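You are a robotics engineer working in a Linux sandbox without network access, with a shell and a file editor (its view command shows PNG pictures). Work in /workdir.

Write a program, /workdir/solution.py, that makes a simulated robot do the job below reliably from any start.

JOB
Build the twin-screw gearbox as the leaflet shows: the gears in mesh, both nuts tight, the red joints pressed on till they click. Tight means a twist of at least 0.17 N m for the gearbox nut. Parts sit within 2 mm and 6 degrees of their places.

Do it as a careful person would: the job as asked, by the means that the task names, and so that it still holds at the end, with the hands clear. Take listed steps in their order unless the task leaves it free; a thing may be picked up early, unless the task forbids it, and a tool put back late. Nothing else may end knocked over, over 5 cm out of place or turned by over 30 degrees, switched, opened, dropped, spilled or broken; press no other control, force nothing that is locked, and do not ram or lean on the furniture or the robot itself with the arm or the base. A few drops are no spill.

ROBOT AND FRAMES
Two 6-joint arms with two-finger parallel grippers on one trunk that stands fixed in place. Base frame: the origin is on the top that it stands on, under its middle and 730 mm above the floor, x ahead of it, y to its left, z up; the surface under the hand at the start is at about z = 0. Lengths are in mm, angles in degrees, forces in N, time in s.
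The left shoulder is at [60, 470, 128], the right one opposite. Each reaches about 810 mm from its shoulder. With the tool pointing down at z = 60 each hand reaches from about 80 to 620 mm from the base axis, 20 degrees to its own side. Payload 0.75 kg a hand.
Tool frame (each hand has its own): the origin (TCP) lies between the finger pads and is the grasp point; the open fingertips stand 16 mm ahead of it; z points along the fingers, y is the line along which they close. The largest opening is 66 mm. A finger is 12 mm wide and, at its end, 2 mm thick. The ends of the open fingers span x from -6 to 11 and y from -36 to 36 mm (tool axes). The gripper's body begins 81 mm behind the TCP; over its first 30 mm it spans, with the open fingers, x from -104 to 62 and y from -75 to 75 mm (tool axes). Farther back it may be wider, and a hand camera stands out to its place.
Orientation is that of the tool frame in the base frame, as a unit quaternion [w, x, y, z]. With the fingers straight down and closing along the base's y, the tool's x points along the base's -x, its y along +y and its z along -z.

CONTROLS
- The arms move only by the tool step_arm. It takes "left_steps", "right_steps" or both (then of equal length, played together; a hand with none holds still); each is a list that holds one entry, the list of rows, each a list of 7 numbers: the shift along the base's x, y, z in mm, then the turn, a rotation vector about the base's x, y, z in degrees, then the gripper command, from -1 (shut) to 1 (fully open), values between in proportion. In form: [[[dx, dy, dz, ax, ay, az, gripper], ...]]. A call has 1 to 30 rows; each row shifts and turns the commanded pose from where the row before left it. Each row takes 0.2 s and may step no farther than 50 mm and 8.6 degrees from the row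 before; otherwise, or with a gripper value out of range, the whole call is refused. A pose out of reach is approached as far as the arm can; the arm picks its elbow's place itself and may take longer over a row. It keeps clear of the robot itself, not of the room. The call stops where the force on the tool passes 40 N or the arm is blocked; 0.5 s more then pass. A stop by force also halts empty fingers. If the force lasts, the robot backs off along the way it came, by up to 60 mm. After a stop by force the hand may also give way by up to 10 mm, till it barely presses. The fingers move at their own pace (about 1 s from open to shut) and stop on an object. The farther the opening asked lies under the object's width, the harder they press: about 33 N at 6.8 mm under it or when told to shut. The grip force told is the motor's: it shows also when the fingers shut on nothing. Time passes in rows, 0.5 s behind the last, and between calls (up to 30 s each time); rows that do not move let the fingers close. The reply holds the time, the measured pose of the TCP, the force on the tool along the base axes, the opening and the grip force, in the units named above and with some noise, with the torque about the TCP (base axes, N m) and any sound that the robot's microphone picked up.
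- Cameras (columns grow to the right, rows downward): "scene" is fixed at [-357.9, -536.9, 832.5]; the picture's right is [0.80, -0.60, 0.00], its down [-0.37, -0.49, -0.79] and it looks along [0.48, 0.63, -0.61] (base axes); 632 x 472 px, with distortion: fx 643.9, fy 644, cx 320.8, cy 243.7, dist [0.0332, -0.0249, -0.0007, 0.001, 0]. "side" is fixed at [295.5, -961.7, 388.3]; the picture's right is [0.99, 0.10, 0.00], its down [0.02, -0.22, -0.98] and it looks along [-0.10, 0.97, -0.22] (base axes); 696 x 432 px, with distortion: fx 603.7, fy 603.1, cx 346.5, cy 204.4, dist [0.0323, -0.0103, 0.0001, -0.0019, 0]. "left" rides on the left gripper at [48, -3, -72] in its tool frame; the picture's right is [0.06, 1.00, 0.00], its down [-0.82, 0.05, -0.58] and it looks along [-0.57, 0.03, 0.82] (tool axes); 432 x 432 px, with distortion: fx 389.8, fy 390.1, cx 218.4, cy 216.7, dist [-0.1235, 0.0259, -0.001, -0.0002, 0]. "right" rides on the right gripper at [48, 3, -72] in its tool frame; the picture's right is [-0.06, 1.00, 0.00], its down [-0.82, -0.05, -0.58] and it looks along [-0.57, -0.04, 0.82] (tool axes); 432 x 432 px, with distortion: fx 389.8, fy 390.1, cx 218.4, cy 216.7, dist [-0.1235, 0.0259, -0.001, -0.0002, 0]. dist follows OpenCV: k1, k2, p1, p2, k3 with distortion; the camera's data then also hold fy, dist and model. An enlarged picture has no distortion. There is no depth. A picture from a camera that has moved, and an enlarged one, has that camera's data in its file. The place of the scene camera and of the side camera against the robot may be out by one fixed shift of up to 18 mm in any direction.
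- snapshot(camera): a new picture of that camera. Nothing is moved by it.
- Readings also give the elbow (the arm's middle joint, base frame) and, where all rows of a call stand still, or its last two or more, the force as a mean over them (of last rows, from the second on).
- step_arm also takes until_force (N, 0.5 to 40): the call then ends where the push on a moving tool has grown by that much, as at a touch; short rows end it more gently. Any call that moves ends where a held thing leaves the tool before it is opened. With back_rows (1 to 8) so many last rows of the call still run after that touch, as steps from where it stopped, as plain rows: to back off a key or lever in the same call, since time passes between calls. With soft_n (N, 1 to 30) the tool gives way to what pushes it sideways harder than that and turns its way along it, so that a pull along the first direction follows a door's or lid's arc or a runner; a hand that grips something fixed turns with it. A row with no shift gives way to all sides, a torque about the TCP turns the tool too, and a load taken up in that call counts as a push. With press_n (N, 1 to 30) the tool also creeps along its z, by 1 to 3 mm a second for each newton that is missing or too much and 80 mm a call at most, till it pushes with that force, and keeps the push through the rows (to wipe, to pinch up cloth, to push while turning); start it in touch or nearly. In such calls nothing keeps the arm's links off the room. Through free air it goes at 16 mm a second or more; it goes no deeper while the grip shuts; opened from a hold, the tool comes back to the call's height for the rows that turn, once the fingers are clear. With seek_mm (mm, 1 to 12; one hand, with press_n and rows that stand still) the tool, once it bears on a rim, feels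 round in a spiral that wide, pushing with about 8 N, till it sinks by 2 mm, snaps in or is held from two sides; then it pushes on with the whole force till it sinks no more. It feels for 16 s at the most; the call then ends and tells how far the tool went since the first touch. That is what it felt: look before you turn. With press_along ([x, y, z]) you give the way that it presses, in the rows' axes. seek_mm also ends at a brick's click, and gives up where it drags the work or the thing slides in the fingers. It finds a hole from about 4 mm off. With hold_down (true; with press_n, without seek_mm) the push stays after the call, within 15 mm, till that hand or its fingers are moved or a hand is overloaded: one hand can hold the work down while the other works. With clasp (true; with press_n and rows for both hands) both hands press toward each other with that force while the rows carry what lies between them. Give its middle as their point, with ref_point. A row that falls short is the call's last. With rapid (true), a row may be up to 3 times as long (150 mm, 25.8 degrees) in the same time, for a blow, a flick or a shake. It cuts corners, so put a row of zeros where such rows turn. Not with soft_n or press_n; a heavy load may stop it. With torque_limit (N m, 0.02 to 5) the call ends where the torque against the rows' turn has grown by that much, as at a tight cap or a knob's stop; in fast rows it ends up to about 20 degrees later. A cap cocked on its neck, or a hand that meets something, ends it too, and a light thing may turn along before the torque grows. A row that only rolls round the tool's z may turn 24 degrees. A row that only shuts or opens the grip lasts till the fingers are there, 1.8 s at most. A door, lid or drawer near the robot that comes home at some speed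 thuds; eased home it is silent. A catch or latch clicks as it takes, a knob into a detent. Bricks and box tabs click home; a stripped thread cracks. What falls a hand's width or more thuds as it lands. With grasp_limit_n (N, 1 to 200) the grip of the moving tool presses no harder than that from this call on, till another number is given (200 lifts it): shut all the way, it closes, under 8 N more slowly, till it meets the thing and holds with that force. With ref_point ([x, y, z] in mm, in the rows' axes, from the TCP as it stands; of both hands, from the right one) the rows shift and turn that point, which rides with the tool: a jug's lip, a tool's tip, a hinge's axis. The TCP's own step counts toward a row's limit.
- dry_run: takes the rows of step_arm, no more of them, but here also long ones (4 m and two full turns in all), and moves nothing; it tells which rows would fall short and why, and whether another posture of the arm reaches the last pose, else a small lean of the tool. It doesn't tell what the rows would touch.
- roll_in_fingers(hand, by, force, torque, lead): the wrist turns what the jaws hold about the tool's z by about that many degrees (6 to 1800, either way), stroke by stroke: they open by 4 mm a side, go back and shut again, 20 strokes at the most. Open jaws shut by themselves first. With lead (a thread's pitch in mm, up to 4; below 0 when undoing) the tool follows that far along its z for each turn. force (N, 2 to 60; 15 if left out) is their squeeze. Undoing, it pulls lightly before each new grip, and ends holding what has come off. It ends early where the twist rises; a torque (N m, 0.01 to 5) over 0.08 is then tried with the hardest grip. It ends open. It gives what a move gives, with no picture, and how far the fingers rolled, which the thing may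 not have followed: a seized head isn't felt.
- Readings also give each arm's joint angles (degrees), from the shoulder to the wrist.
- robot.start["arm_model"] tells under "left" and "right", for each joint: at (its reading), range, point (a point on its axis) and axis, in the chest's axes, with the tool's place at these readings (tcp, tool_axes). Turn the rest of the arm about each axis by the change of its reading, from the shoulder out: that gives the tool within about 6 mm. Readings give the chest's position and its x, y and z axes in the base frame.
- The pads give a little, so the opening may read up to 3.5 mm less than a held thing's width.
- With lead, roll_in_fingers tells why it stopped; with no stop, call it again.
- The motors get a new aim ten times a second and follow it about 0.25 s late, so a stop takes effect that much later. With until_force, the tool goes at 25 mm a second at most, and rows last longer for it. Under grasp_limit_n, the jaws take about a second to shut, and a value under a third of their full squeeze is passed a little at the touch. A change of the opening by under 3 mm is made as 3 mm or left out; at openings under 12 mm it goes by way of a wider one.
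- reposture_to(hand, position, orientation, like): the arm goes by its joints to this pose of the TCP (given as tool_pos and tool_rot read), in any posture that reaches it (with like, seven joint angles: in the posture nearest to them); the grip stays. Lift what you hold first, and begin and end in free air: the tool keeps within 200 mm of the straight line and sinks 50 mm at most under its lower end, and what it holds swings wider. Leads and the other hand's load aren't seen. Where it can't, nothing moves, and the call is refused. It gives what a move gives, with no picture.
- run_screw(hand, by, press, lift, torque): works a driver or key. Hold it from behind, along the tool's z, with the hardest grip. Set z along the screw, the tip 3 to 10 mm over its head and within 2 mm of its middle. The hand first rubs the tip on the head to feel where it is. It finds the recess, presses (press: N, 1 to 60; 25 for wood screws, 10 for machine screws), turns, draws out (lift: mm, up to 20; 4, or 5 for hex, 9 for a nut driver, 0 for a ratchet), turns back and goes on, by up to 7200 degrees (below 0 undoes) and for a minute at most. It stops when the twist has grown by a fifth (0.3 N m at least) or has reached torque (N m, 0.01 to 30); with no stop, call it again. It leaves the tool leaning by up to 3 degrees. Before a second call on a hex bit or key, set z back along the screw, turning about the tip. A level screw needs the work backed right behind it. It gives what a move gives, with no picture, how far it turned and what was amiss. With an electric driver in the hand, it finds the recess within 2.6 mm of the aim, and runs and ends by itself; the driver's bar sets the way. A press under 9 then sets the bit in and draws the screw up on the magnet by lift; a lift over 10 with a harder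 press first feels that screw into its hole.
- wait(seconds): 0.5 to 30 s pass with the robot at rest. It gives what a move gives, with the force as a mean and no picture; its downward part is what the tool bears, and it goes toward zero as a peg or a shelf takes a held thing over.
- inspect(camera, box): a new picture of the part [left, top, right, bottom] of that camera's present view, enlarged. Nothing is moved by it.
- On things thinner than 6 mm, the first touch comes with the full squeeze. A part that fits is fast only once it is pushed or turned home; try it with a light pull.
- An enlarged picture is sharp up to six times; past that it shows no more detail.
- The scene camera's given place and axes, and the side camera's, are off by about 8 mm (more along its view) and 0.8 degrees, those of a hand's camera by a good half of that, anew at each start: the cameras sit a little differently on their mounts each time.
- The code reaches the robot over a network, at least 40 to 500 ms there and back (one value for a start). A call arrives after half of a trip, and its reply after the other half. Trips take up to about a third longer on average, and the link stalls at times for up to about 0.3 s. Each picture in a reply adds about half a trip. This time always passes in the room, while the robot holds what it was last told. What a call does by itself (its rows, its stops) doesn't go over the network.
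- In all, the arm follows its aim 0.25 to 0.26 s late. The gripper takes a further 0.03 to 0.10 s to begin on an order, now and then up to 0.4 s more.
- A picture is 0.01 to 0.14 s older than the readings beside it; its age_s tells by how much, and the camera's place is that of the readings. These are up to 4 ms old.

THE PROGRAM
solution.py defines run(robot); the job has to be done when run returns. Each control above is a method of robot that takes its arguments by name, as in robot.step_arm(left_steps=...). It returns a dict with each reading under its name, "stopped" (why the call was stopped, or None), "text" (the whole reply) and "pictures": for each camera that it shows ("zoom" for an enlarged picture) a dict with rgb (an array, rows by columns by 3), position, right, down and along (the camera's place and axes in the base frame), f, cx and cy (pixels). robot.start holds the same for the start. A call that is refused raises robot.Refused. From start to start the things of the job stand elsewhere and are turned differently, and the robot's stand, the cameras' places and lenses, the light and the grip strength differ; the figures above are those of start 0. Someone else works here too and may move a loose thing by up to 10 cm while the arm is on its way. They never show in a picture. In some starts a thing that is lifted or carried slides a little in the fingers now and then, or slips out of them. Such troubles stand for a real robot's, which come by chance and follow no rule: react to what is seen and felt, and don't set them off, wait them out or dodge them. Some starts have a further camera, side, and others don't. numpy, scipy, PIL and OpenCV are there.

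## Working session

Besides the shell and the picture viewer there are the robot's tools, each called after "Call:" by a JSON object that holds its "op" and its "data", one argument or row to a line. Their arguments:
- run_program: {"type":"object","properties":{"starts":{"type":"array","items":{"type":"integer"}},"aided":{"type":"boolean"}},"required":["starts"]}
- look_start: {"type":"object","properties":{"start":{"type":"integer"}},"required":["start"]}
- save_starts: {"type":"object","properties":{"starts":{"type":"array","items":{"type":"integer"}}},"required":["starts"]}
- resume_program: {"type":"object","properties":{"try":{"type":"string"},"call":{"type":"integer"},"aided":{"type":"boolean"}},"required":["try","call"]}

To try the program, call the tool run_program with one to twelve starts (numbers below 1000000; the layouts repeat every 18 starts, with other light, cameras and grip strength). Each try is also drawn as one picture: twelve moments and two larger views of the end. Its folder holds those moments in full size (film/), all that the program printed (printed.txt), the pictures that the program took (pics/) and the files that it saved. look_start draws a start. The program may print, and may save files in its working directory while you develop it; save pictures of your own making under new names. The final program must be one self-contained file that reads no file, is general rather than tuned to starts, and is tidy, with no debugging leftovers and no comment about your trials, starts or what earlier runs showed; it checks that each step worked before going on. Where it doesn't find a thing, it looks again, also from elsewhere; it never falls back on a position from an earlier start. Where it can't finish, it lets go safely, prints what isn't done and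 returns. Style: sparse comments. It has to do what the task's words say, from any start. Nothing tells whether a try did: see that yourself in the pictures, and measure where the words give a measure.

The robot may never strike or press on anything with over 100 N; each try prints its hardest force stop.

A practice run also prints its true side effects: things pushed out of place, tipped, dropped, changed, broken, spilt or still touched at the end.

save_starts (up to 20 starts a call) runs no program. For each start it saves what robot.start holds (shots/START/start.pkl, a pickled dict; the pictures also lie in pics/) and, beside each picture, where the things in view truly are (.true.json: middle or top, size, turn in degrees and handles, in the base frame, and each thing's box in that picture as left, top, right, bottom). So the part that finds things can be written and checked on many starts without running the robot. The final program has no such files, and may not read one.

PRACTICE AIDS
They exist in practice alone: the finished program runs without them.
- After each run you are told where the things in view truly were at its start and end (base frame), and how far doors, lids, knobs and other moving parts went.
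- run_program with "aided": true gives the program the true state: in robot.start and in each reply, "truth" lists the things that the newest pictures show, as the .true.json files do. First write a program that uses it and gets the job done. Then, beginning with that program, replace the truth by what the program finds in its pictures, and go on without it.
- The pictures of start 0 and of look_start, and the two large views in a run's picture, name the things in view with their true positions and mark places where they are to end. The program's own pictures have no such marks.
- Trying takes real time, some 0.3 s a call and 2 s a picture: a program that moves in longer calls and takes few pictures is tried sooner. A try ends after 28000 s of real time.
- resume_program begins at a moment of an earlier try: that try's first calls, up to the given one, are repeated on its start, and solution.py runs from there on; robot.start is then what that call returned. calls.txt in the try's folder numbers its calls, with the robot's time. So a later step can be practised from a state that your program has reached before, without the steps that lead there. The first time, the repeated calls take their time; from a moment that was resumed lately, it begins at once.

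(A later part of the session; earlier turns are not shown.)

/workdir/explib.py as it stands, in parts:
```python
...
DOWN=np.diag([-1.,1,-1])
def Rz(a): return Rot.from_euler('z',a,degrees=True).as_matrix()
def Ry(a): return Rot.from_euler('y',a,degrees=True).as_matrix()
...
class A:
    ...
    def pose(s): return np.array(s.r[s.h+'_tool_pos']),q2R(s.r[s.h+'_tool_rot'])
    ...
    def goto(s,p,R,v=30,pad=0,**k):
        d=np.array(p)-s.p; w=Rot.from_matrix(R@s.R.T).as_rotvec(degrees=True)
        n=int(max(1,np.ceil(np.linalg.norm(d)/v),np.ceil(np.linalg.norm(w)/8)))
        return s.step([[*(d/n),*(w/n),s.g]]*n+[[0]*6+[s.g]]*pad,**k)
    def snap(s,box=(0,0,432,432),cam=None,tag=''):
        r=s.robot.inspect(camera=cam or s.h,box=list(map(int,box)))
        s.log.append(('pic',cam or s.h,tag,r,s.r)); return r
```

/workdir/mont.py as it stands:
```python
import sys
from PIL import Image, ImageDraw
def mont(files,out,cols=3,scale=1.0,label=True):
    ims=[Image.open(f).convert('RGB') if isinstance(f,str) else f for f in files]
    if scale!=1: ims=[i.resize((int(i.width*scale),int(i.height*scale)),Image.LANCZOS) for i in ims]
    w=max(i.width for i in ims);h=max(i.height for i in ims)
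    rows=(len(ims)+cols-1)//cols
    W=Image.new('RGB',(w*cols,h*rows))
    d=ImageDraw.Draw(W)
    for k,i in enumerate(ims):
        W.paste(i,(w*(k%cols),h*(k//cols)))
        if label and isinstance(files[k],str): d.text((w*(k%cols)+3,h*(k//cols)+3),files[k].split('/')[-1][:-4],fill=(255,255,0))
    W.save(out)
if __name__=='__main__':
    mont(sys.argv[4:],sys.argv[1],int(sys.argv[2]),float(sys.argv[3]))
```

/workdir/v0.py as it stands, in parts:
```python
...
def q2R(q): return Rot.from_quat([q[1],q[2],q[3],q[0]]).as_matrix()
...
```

View /workdir/pics/m.png

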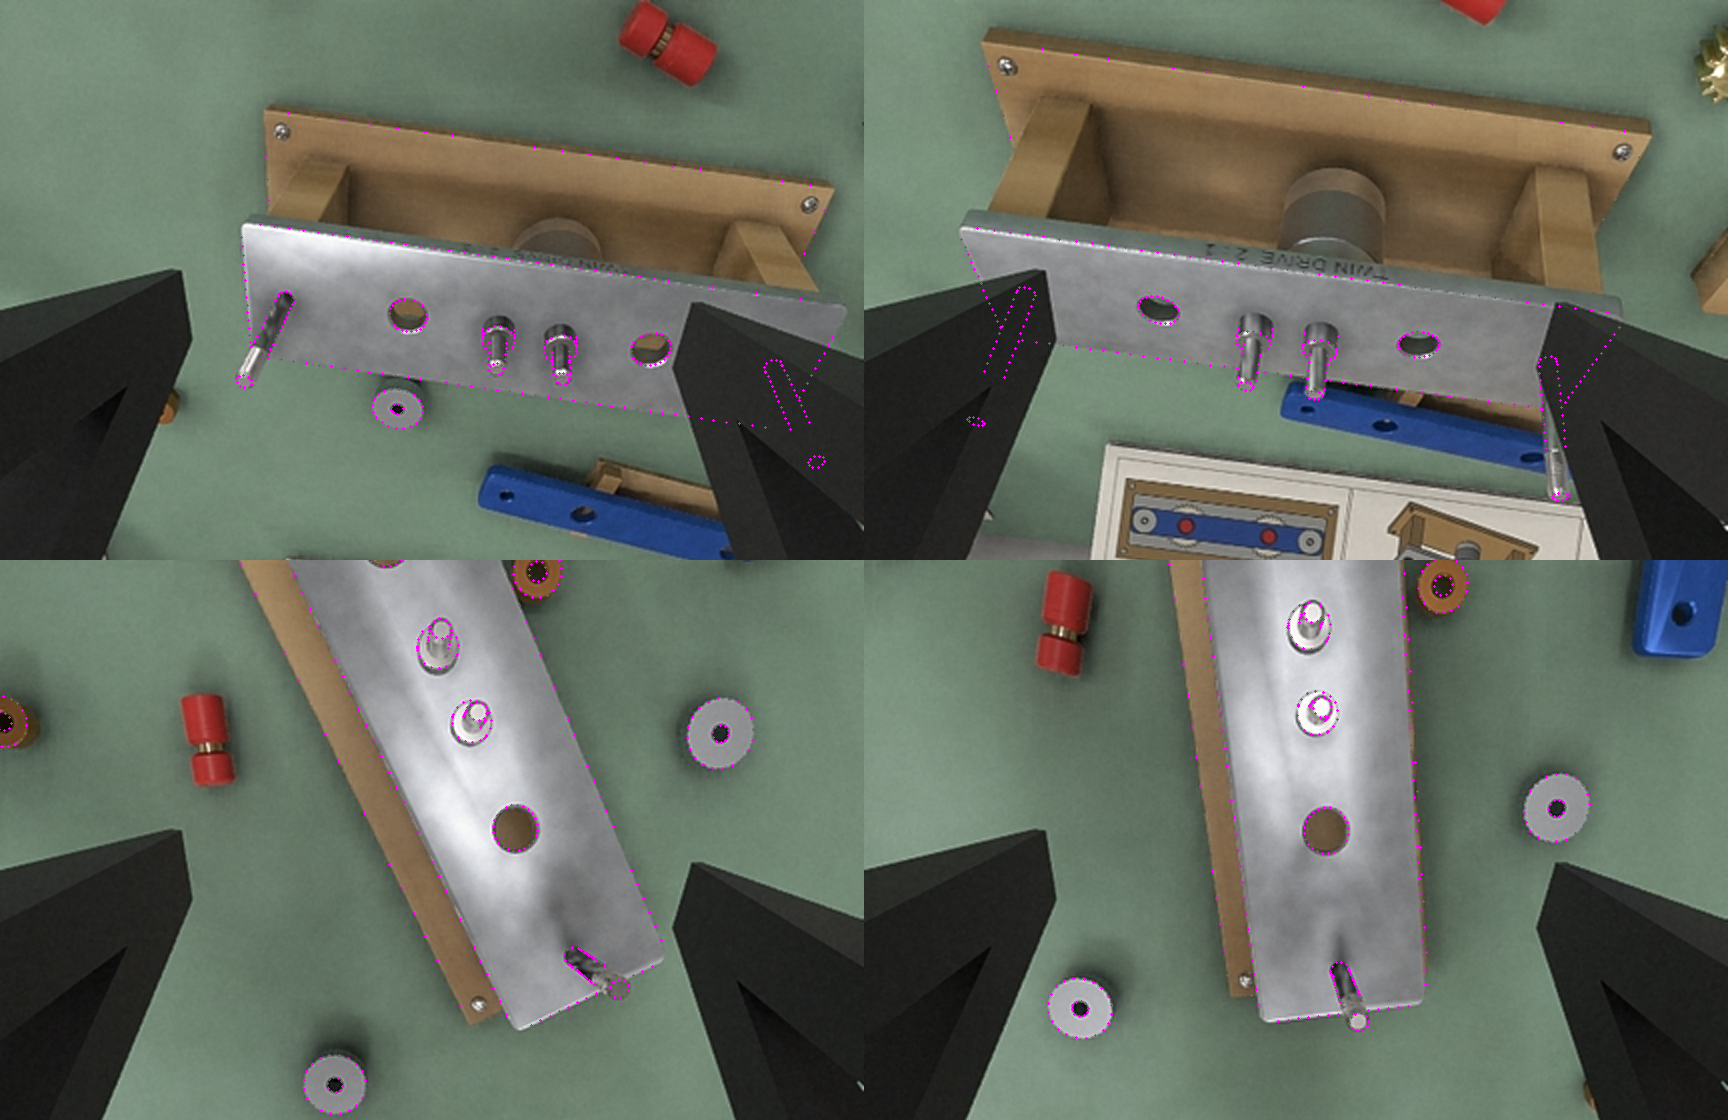

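```bash
cd /workdir; cat > t5.py <<'E'
from v0 import *
from scipy.optimize import least_squares
vs=pickle.load(open('vs2.pkl','rb'));st=pickle.load(open('shots/0/start.pkl','rb'))
log=pickle.load(open('runs/004_start0/log.pkl','rb'))
m=st['arm_model']['left'];JI=[0,1,3,4,5,6]
def fk(q):
    R=np.eye(3);t=np.array([0,0,128.]);ax=[];pt=[]
    for j in JI:
        a=np.array(m['axis'][j]);p=np.array(m['point'][j]);ax.append(R@a);pt.append(R@p+t)
        r=Rot.from_rotvec(a/np.linalg.norm(a)*(q[j]-m['at'][j]),degrees=True).as_matrix();t=t+R@(p-r@p);R=R@r
    return R@m['tcp']+t,R@np.array(m['tool_axes']).T,np.array(ax),np.array(pt)
qs=[e[4]['left_joint angles'] for e in log if e[0]=='move']
D=[]
for i,v in enumerate(vs):
    q=v.r['left_joint angles'];p,R,ax,pt=fk(q)
    if i%10==0: print((p-v.r['left_tool_pos']).round(2),Rot.from_matrix(R@q2R(v.r['left_tool_rot']).T).as_rotvec(degrees=True).round(2), ((v.t0-p)@R).round(1))
    J=np.c_[np.cross(ax,v.t0-pt)*np.pi/180,ax].T
    Jc=np.block([[R,np.zeros((3,3))],[np.zeros((3,3)),R]])
    e=np.r_[v.t-v.t0,Rot.from_matrix(v.R@v.R0.T).as_rotvec(degrees=True)]
    # gravity torque
    com=[(pt[1]+pt[2])/2,(pt[2]+pt[4])/2,p+R@[-10,0,-120]];ms=[.8,.9,.9];first=[1,2,5]
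    tau=np.array([sum(mm*np.cross(c-pt[j],[0,0,-9.81e-3])@ax[j] for c,mm,f in zip(com,ms,first) if j<=f or (f==2 and j==3)) for j in range(6)])
    dq=(np.array(q)-qs[i])[JI]
    D.append((J,Jc,e,tau,dq,np.array(q)[JI],v))
D=[d for i,d in enumerate(D) if i!=35]
def fit(name,cols):
    A=[];b=[]
    for d in D:
        v=d[6];lever=np.array([290,110,74])-v.t0
        S=np.array([[0,lever[2],-lever[1]],[-lever[2],0,lever[0]],[lever[1],-lever[0],0]])*np.pi/180
        W=np.block([[np.eye(3)/.3,S/.3],[np.zeros((3,3)),np.eye(3)/.15]])
        A.append(W@cols(*d[:2],*d[3:6]));b.append(W@d[2])
    A=np.vstack(A);b=np.concatenate(b)
    s=least_squares(lambda x:np.r_[A@x-b,x*.1],np.zeros(A.shape[1]),loss='soft_l1')
    r=(A@s.x-b).reshape(-1,6)*[.3,.3,.3,.15,.15,.15]
    print(name,'rms',np.sqrt((r**2).mean(0)).round(2),'\n ',s.x.round(2));return r
W0=np.eye(6)[:,[0,1,2]]
fit('off+cam',lambda J,Jc,tau,dq,q:np.c_[J,Jc])
fit('off+cam+base',lambda J,Jc,tau,dq,q:np.c_[J,Jc,W0])
fit('+grav',lambda J,Jc,tau,dq,q:np.c_[J,Jc,W0,J*tau])
r=fit('+grav+dir',lambda J,Jc,tau,dq,q:np.c_[J,Jc,W0,J*tau,J*np.tanh(dq/.5)])
r=fit('+sgn',lambda J,Jc,tau,dq,q:np.c_[J,Jc,W0,J*tau,J*np.tanh(tau/.03)])
r=fit('+gain',lambda J,Jc,tau,dq,q:np.c_[J,Jc,W0,J*tau,J*np.tanh(tau/.03),J*q/57])
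np.set_printoptions(suppress=True,linewidth=200)
for d in D: print(np.linalg.solve(d[0],d[2]).round(2),d[3].round(2),d[4].round(0))
E
python3 t5.py
```

```text
[ 0.26  0.3  -0.49] [0.12 0.08 0.02] [ 47.5  -3.  -72.3]
[-0.22  0.17 -0.42] [ 0.11  0.05 -0.13] [ 47.4  -3.  -72.2]
[-0.32  0.04 -0.51] [ 0.11 -0.05  0.01] [ 47.3  -2.2 -72. ]
[ 0.38  0.12 -0.07] [-0.05  0.02 -0.03] [ 47.6  -2.6 -71.9]
[-0.09 -0.05  0.27] [-0.07  0.09 -0.05] [ 47.1  -2.8 -71.8]
off+cam rms [2.1  2.06 2.7  0.24 0.27 0.2 ] 
  [ 0.49 -2.42  2.41  3.22 -4.53  6.04  0.05  1.59  2.49 -0.1  -0.54  2.53]
off+cam+base rms [0.54 0.3  0.68 0.17 0.21 0.14] 
  [ -0.81  -0.06  -0.85   3.05  -3.76  -0.38  -0.99  -1.71   0.04  -0.02
  -0.56  -2.59 -15.73   5.68  -2.59]
+grav rms [0.57 0.28 0.67 0.12 0.18 0.15] 
  [ -0.84   0.06  -4.25   3.07  -3.83   0.27  -1.16  -1.23   4.06  -0.05
  -0.65  -1.9  -16.46   6.58   2.36   0.     0.02   0.82   0.88   0.33
   0.52]
+grav+dir rms [0.57 0.27 0.66 0.12 0.18 0.15] 
  [-8.400e-01  4.000e-02 -3.930e+00  3.060e+00 -3.810e+00  6.700e-01
 -1.140e+00 -8.800e-01  3.950e+00 -5.000e-02 -6.500e-01 -1.500e+00
 -1.642e+01  6.470e+00  2.080e+00  0.000e+00  2.000e-02  7.400e-01
  9.100e-01  4.300e-01  2.200e-01 -0.000e+00 -0.000e+00 -1.000e-02
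  0.000e+00  0.000e+00 -2.000e-02]
+sgn rms [0.57 0.28 0.67 0.12 0.17 0.15] 
  [-8.50e-01  3.00e-02 -2.24e+00  3.07e+00 -3.84e+00  5.60e-01 -1.13e+00
 -9.90e-01  4.17e+00 -5.00e-02 -6.40e-01 -1.61e+00 -1.65e+01  6.62e+00
  2.57e+00  0.00e+00  2.00e-02  8.70e-01  9.00e-01  4.70e-01  2.51e+00
 -0.00e+00  3.00e-02 -2.24e+00 -1.00e-02 -3.00e-02 -8.00e-02]
+gain rms [0.55 0.28 0.65 0.12 0.16 0.14] 
  [-9.400e-01  8.300e-01 -3.260e+00  3.080e+00 -4.210e+00  1.300e-01
 -1.270e+00 -1.410e+00  5.020e+00 -5.000e-02 -6.500e-01 -2.080e+00
 -1.638e+01  6.900e+00  3.870e+00 -0.000e+00 -2.800e-01  1.310e+00
  1.010e+00  1.400e-01  2.170e+00 -0.000e+00  8.300e-01 -3.260e+00
 -0.000e+00 -3.000e-02 -1.200e-01  1.200e-01  1.960e+00  2.500e-01
  1.000e-01  2.000e-01  1.000e-02]
[ 0.61 -2.5   2.73  2.74 -5.09  3.62] [ 0.    6.04  3.98  0.08  0.04 -0.  ] [ 6. 12. -5. -0. -6.  6.]
[ 0.77 -2.29  2.29  2.73 -4.62  3.85] [ 0.    6.25  4.03  0.16  0.05 -0.  ] [10.  2. -8. -6.  4. 10.]
[ 0.19 -3.82  5.65  3.05 -6.97  2.91] [ 0.    7.94  3.82  0.   -0.14 -0.02] [-13.  19. -22.  12.  20. -11.]
[ 0.64 -2.39  2.74  2.69 -4.82  3.7 ] [ 0.    6.68  3.93  0.09 -0.02 -0.  ] [  5. -14.  22.  -6. -22.  33.]
[ 0.72 -2.43  2.68  2.85 -4.63  3.83] [ 0.    6.66  3.93  0.17 -0.04 -0.  ] [ 8. -0. -6. -7.  7.  8.]
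[ 0.84 -2.33  2.15  2.28 -4.35  3.98] [0.   5.18 4.11 0.06 0.16 0.02] [ -8. -15.  22.  10. -22.  -9.]
[ 0.52 -2.31  2.93  2.85 -4.65  3.6 ] [ 0.    7.07  3.91  0.08 -0.06 -0.  ] [  1.  19. -24.  -3.  19.  32.]
[ 0.39 -2.63  3.39  3.13 -4.86  3.64] [ 0.    7.26  3.85  0.13 -0.1  -0.  ] [ 3.  3. -8. -4.  9.  2.]
[ 0.43 -6.02 10.74  3.55 -8.72  4.27] [ 0.    9.04  3.62  0.1  -0.23 -0.02] [ -0.  24. -32.   2.  19.  -2.]
[ 0.49 -2.76  3.43  2.79 -5.23  3.64] [ 0.    7.15  3.94  0.1  -0.03 -0.  ] [ -2. -26.  36.   2. -24. -29.]
[ 0.41 -2.9   3.56  2.71 -5.42  3.28] [ 0.    6.67  3.95  0.03 -0.02 -0.  ] [-7. -5.  8.  6. -3. -6.]
[ 0.98 -2.04  1.97  2.75 -3.99  4.  ] [ 0.    6.02  3.9   0.25 -0.02  0.01] [ 15.  -6.  16. -20. -13.  18.]
[ 0.64 -2.6   2.88  2.7  -5.09  3.66] [ 0.    5.98  4.    0.08  0.04 -0.  ] [-11.  -1.  -5.  14.   8. -44.]
[ 1.06 -1.46  0.66  3.24 -3.05  3.73] [ 0.    5.24  3.88  0.39 -0.01 -0.  ] [ 22.  -6.  16. -28. -12.  29.]
[ 0.74 -2.47  2.78  2.92 -4.86  3.89] [ 0.    6.74  3.93  0.21 -0.03 -0.01] [-14.  13. -30.  18.  24. -22.]
[ 0.79 -2.47  2.47  2.82 -5.02  3.81] [ 0.    5.54  4.03  0.05  0.06 -0.  ] [ -9. -12.  17.  10. -10. -38.]
[  0.17  -7.48  13.     2.56 -11.     2.28] [ 0.    8.63  3.66 -0.06 -0.14  0.  ] [ -6.  36. -54.  10.  36.  -2.]
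[ 1.08 -2.51  2.1   2.2  -4.7   4.35] [0.   4.22 4.18 0.01 0.26 0.01] [  2. -48.  74.  -7. -59.  -1.]
[ 0.5  -2.81  3.47  3.13 -6.04  3.43] [ 0.    6.56  4.04 -0.01  0.08  0.  ] [  3.  22. -25.  -2.  18. -28.]
[ 0.94 -2.45  2.38  2.64 -5.17  3.99] [ 0.    4.98  4.12 -0.01  0.26  0.  ] [ -0. -15.  23.   0. -22.  -1.]
[ 0.77 -2.4   2.69  3.28 -5.18  3.96] [ 0.    6.84  3.98  0.23  0.01 -0.03] [ 15.  18. -30. -19.  32.  15.]
[ 0.5  -2.79  3.42  3.35 -5.89  3.51] [ 0.    6.37  4.02 -0.06  0.06  0.  ] [-18.  -5.   7.  18.  -8. -48.]
[ 0.28 -2.86  2.88  3.33 -5.28  2.89] [ 0.    4.65  4.07 -0.23  0.17  0.  ] [-12. -16.  24.  15. -19. -17.]
[ 0.34 -3.06  3.86  3.63 -6.15  3.46] [ 0.    6.53  4.02 -0.01  0.05 -0.  ] [ 16.  17. -29. -19.  25.  20.]
[ 0.33 -2.79  3.41  3.62 -5.51  3.38] [ 0.    6.38  3.99 -0.09  0.02  0.  ] [ -6.  -1.   0.   4.  -0. -36.]
[ 0.47 -3.18  4.6   4.85 -5.87  4.99] [ 0.    8.31  3.76  0.19 -0.16  0.  ] [ 20.  22. -28. -24.  24.  13.]
[ 0.74 -2.13  2.19  3.59 -4.79  3.68] [ 0.    6.11  4.01  0.14  0.08 -0.02] [ -3. -25.  40.   5. -37.   8.]
[ 0.15 -2.92  3.76  3.9  -5.59  3.11] [ 0.    6.57  3.95 -0.09 -0.02  0.  ] [-15.   5. -12.  18.  10. -49.]
[-0.26 -3.76  5.92  3.47 -6.61  1.91] [ 0.    7.73  3.82 -0.33 -0.14  0.  ] [-16.  13. -17.  21.  13. -13.]
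[-0.18 -2.84  3.6   3.64 -5.18  2.41] [ 0.    6.36  3.95 -0.22 -0.02 -0.01] [  4. -15.  19. -10. -15.  -0.]
[ 0.2  -3.29  4.62  3.73 -5.69  3.35] [ 0.    7.52  3.89 -0.08 -0.07  0.  ] [ 14.  12. -19. -11.  10. -15.]
[ 0.3  -2.76  3.34  3.81 -4.97  3.45] [ 0.    6.74  3.94 -0.02 -0.03  0.  ] [ 4. -8. 13. -5. -7.  4.]
[ 0.7  -2.33  1.93  3.23 -3.83  3.35] [ 0.    4.24  4.13 -0.09  0.2  -0.03] [ -5. -24.  33.   6. -28.  -3.]
[ 0.18 -2.99  3.94  3.86 -5.7   3.18] [ 0.    7.08  3.94 -0.09 -0.03  0.  ] [  1.  27. -34.  -1.  28.  29.]
[ 0.15 -2.96  3.86  3.76 -5.63  2.98] [ 0.    6.85  3.91 -0.15 -0.05  0.  ] [-4. -2.  5.  4. -2. -4.]
[ 0.49 -2.74  3.25  3.4  -5.58  3.51] [ 0.    6.28  4.02 -0.07  0.05  0.  ] [ -4. -35.  55.   3. -37.  48.]
[ 0.4  -5.54  9.29  5.28 -8.61  5.85] [ 0.    8.73  3.71  0.12 -0.16 -0.  ] [ 13.  29. -44. -17.  34.   6.]
[ 0.64 -2.46  2.61  3.47 -5.15  3.67] [ 0.    5.86  4.04  0.07  0.08 -0.01] [ -5. -34.  51.   6. -38.   3.]
[ 0.64 -2.79  3.01  2.97 -5.47  3.7 ] [ 0.    5.61  4.05  0.03  0.08 -0.  ] [-5. -2. -0.  9.  4. 44.]
[ 0.28 -4.11  6.18  3.48 -7.57  3.47] [ 0.    7.89  3.82  0.01 -0.14 -0.  ] [ -0.  24. -31.   2.  25.  -0.]
[ 0.49 -2.85  2.72  2.71 -5.34  3.41] [ 0.    4.63  4.14 -0.21  0.19  0.02] [-14. -34.  47.  18. -42. -15.]
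[ 0.62 -2.54  2.9   2.79 -5.18  3.65] [ 0.    6.55  3.99  0.1   0.02 -0.  ] [ 21.  18. -24. -20.  18.  73.]
[ 0.99 -2.02  1.86  2.69 -4.18  4.05] [ 0.    6.04  3.96  0.24  0.03 -0.  ] [  8.  -4.  11. -12.  -9.  11.]
[ 0.5  -2.83  3.56  2.84 -5.65  3.53] [ 0.    7.05  3.96  0.08 -0.01 -0.01] [-11.  10. -16.  13.  12. -14.]
```

```bash
cd /workdir
cat explib.py > solution.py; cat >> solution.py <<'E'
def box_at(pic,P,half):
    d=np.array(P)-pic['position'];z=d@pic['along'];u=d@pic['right']/z*pic['f']+pic['cx'];v=d@pic['down']/z*pic['f']+pic['cy']
    return [u-half,v-half,u+half,v+half]
def run(robot):
    log=[]; a=A(robot,'left',log); S=robot.start['pictures']
    E=Rot.from_rotvec([-5.6,0,3.1],degrees=True).as_matrix()
    a.goto([295,-30,215],E.T@DOWN,pad=2)
    for yaw,g in[(0,1),(-90,1),(-90,-0.5),(-90,-1),(-45,1)]:
        a.g=g;a.goto([295,-30,215],E.T@Rz(yaw)@DOWN,pad=5);p=a.pose()[0]
        a.snap(box_at(S['side'],p+[0,0,30],60),cam='side',tag='finger')
        if yaw==0: a.snap(box_at(S['side'],p+[0,0,80],140),cam='side',tag='finger')
        if g==1 and yaw==0:
            a.snap((0,100,144,244));a.snap((288,100,432,244))
        if g<1: a.snap((108,80,324,296))
    a.g=1
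    def view(P,yaw,tilt,D,half=45):
        R=Rz(yaw)@Ry(-tilt)@DOWN;ang=np.radians(22)
        d=R@np.array([-np.sin(ang),0,np.cos(ang)]);cam=np.array(P)-D*d
        p=cam+[10.5,4,0]-E.T@R@np.array([48,-3,-72])
        a.goto([*a.p[:2],200],a.R);a.goto([*p[:2],200],E.T@R);a.goto(p,E.T@R,pad=2)
        r=a.snap();a.snap([218-half,128-half,218+half,128+half])
    view([151,178,8],-90,48,190,40)
    view([224,231,6],-90,48,190,40)
    view([211,142,8],-110,48,190,45)
    view([191,6,7],-90,45,220,40)
    view([396,375,32],-10,40,200,75)
    view([70,117,14],-100,45,200,45)
    pickle.dump(log,open('log.pkl','wb'))
E
```

```text
(no output)
```

Call:
{"op": "run_program", "data": {
  "starts": [0]
}}

```text
start 0: the program crashed; ended at 7 s after 4 calls; force stops 0; side effects: none; picture: runs/005_start0/film.png
truly, at the start (base frame, mm): bronze bush middle [151.0, 178.0, 8.0], turned -98.0 degrees; bronze bush middle [178.0, 369.0, 8.0], turned -99.0 degrees; bronze bush middle [403.0, -59.0, 8.0], turned 109.0 degrees; bronze bush middle [341.0, 140.0, 8.0], turned 62.0 degrees; large gear middle [7.0, 318.0, 32.0], turned 69.0 degrees; small gear middle [224.0, 231.0, 6.0], turned 165.0 degrees; spacer sleeve middle [70.0, 117.0, 14.0], turned -158.0 degrees; large gear middle [396.0, 375.0, 32.0], turned -164.0 degrees; small gear middle [174.0, 299.0, 6.0], turned -115.0 degrees; spacer sleeve middle [367.0, 233.0, 14.0], turned -91.0 degrees; bearing bar middle [434.0, 206.0, 17.0], turned -99.0 degrees; gearbox nut middle [191.0, 6.0, 7.0], turned -36.0 degrees; drive joint middle [211.0, 142.0, 8.0], turned -110.0 degrees; gearbox nut middle [381.0, 62.0, 7.0], turned -121.0 degrees; drive joint middle [151.0, -124.0, 8.0], turned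 -24.0 degrees; pump nut middle [270.0, -295.0, 96.0], turned -90.0 degrees
truly, at the end (base frame, mm): bronze bush middle [151.0, 178.0, 8.0], turned -98.0 degrees; bronze bush middle [178.0, 369.0, 8.0], turned -99.0 degrees; bronze bush middle [403.0, -59.0, 8.0], turned 109.0 degrees; bronze bush middle [341.0, 140.0, 8.0], turned 62.0 degrees; large gear middle [7.0, 318.0, 32.0], turned 69.0 degrees; small gear middle [224.0, 231.0, 6.0], turned 165.0 degrees; spacer sleeve middle [70.0, 117.0, 14.0], turned -158.0 degrees; large gear middle [396.0, 375.0, 32.0], turned -164.0 degrees; small gear middle [174.0, 299.0, 6.0], turned -115.0 degrees; spacer sleeve middle [367.0, 233.0, 14.0], turned -91.0 degrees; bearing bar middle [434.0, 206.0, 17.0], turned -99.0 degrees; gearbox nut middle [191.0, 6.0, 7.0], turned -36.0 degrees; drive joint middle [211.0, 142.0, 8.0], turned -110.0 degrees; gearbox nut middle [381.0, 62.0, 7.0], turned -121.0 degrees; drive joint middle [151.0, -124.0, 8.0], turned -24.0 degrees; pump nut middle [270.0, -205.0, 96.0], turned -90.0 degrees
Traceback (most recent call last):
  File "solution.py", line 39, in run
    if yaw==0: a.snap(box_at(S['side'],p+[0,0,80],140),cam='side',tag='finger')
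               ~~~~~~^^^^^^^^^^^^^^^^^^^^^^^^^^^^^^^^^^^^^^^^^^^^^^^^^^^^^^^^^^
  File "solution.py", line 27, in snap
    r=s.robot.inspect(camera=cam or s.h,box=list(map(int,box)))
Refused: -12 is not a number from 0 to 432
```

```bash
cd /workdir; cd runs/005_start0; F=($(ls pics/*.png | grep -v 000_)); python3 ../../mont.py ../../pics/m.png 3 0.9 ${F[@]:0:10};  python3 ../../mont.py ../../pics/m2.png 4 1 ${F[@]:10}
```

```text
Traceback (most recent call last):
  File "/workdir/runs/005_start0/../../mont.py", line 15, in <module>
    mont(sys.argv[4:],sys.argv[1],int(sys.argv[2]),float(sys.argv[3]))
    ~~~~^^^^^^^^^^^^^^^^^^^^^^^^^^^^^^^^^^^^^^^^^^^^^^^^^^^^^^^^^^^^^^
  File "/workdir/runs/005_start0/../../mont.py", line 6, in mont
    w=max(i.width for i in ims);h=max(i.height for i in ims)
ValueError: max() iterable argument is empty
```

View /workdir/pics/m.png

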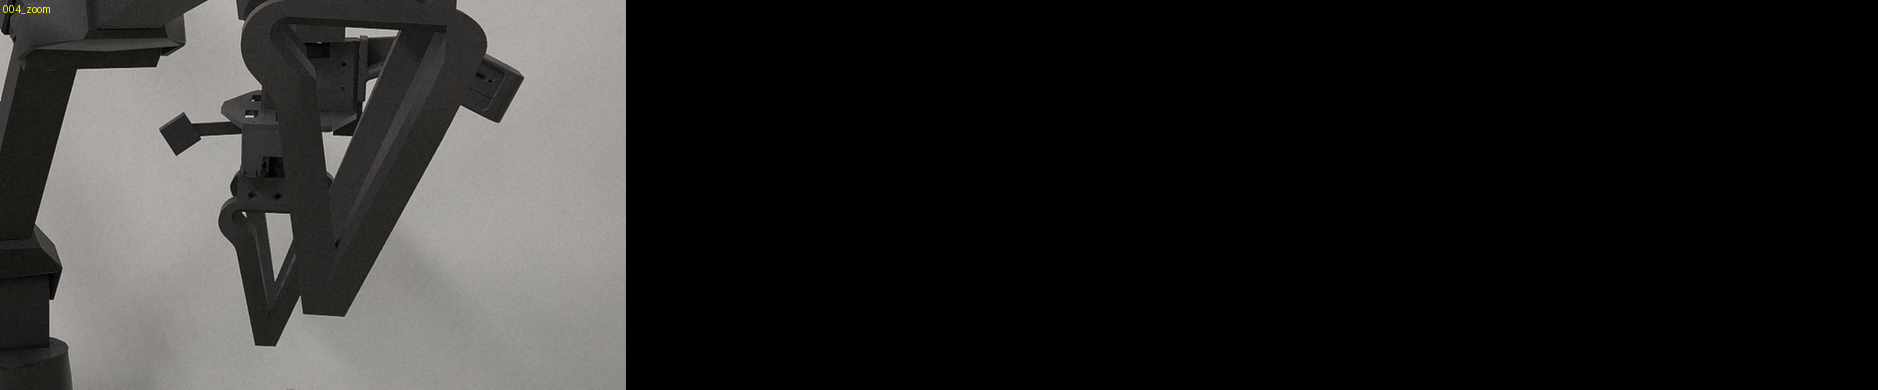

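View /workdir/pics/m2.png

```text
The path /workdir/pics/m2.png does not exist. Please provide a valid path.
```

```bash
cd /workdir; python3 - <<'E'
s=open('solution.py').read()
s=s.replace("return [u-half,v-half,u+half,v+half]","return [u-half,max(0,v-half),u+half,v+half]")
s=s.replace("    a.goto([295,-30,215],E.T@DOWN,pad=2)","    b=A(robot,'right',log);b.goto([130,-380,330],DOWN);b.goto([100,-250,330],DOWN)\n    a.goto([295,-30,215],E.T@DOWN,pad=2)")
open('solution.py','w').write(s)
E
```

```text
(no output)
```

Call:
{"op": "run_program", "data": {
  "starts": [0]
}}

```text
start 0: the program ran to its end; ended at 68 s after 48 calls; force stops 0; side effects: none; picture: runs/006_start0/film.png
truly, at the start (base frame, mm): bronze bush middle [151.0, 178.0, 8.0], turned -98.0 degrees; bronze bush middle [178.0, 369.0, 8.0], turned -99.0 degrees; bronze bush middle [403.0, -59.0, 8.0], turned 109.0 degrees; bronze bush middle [341.0, 140.0, 8.0], turned 62.0 degrees; large gear middle [7.0, 318.0, 32.0], turned 69.0 degrees; small gear middle [224.0, 231.0, 6.0], turned 165.0 degrees; spacer sleeve middle [70.0, 117.0, 14.0], turned -158.0 degrees; large gear middle [396.0, 375.0, 32.0], turned -164.0 degrees; small gear middle [174.0, 299.0, 6.0], turned -115.0 degrees; spacer sleeve middle [367.0, 233.0, 14.0], turned -91.0 degrees; bearing bar middle [434.0, 206.0, 17.0], turned -99.0 degrees; gearbox nut middle [191.0, 6.0, 7.0], turned -36.0 degrees; drive joint middle [211.0, 142.0, 8.0], turned -110.0 degrees; gearbox nut middle [381.0, 62.0, 7.0], turned -121.0 degrees; drive joint middle [151.0, -124.0, 8.0], turned -24.0 degrees; pump nut middle [270.0, -295.0, 96.0], turned -90.0 degrees
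truly, at the end (base frame, mm): bronze bush middle [151.0, 178.0, 8.0], turned -98.0 degrees; bronze bush middle [178.0, 369.0, 8.0], turned -99.0 degrees; bronze bush middle [403.0, -59.0, 8.0], turned 109.0 degrees; bronze bush middle [341.0, 140.0, 8.0], turned 62.0 degrees; large gear middle [7.0, 318.0, 32.0], turned 69.0 degrees; small gear middle [224.0, 231.0, 6.0], turned 165.0 degrees; spacer sleeve middle [70.0, 117.0, 14.0], turned -158.0 degrees; large gear middle [396.0, 375.0, 32.0], turned -164.0 degrees; small gear middle [174.0, 299.0, 6.0], turned -115.0 degrees; spacer sleeve middle [367.0, 233.0, 14.0], turned -91.0 degrees; bearing bar middle [434.0, 206.0, 17.0], turned -99.0 degrees; gearbox nut middle [191.0, 6.0, 7.0], turned -36.0 degrees; drive joint middle [211.0, 142.0, 8.0], turned -110.0 degrees; gearbox nut middle [381.0, 62.0, 7.0], turned -121.0 degrees; drive joint middle [151.0, -124.0, 8.0], turned -24.0 degrees; gear holder middle [290.0, 335.0, 10.0], turned -90.0 degrees
t=65.1 cmd=[ 96.2 221.  200. ] e=[51.9 92.7 14.5] er=[ 1.49 13.78 39.9 ] F=[0.4, -1.9, -0.8] w=65.9 stopped in row 11 (left hand): the arm was blocked (upper arm on something outside); the commanded pose is now the measured one
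```

```bash
cd /workdir; cd runs/006_start0; F=($(ls pics/*.png | grep -v 000_)); python3 ../../mont.py ../../pics/m.png 3 0.9 ${F[@]:0:10};  python3 ../../mont.py ../../pics/m2.png 4 1 ${F[@]:10}
```

```text
(no output)
```

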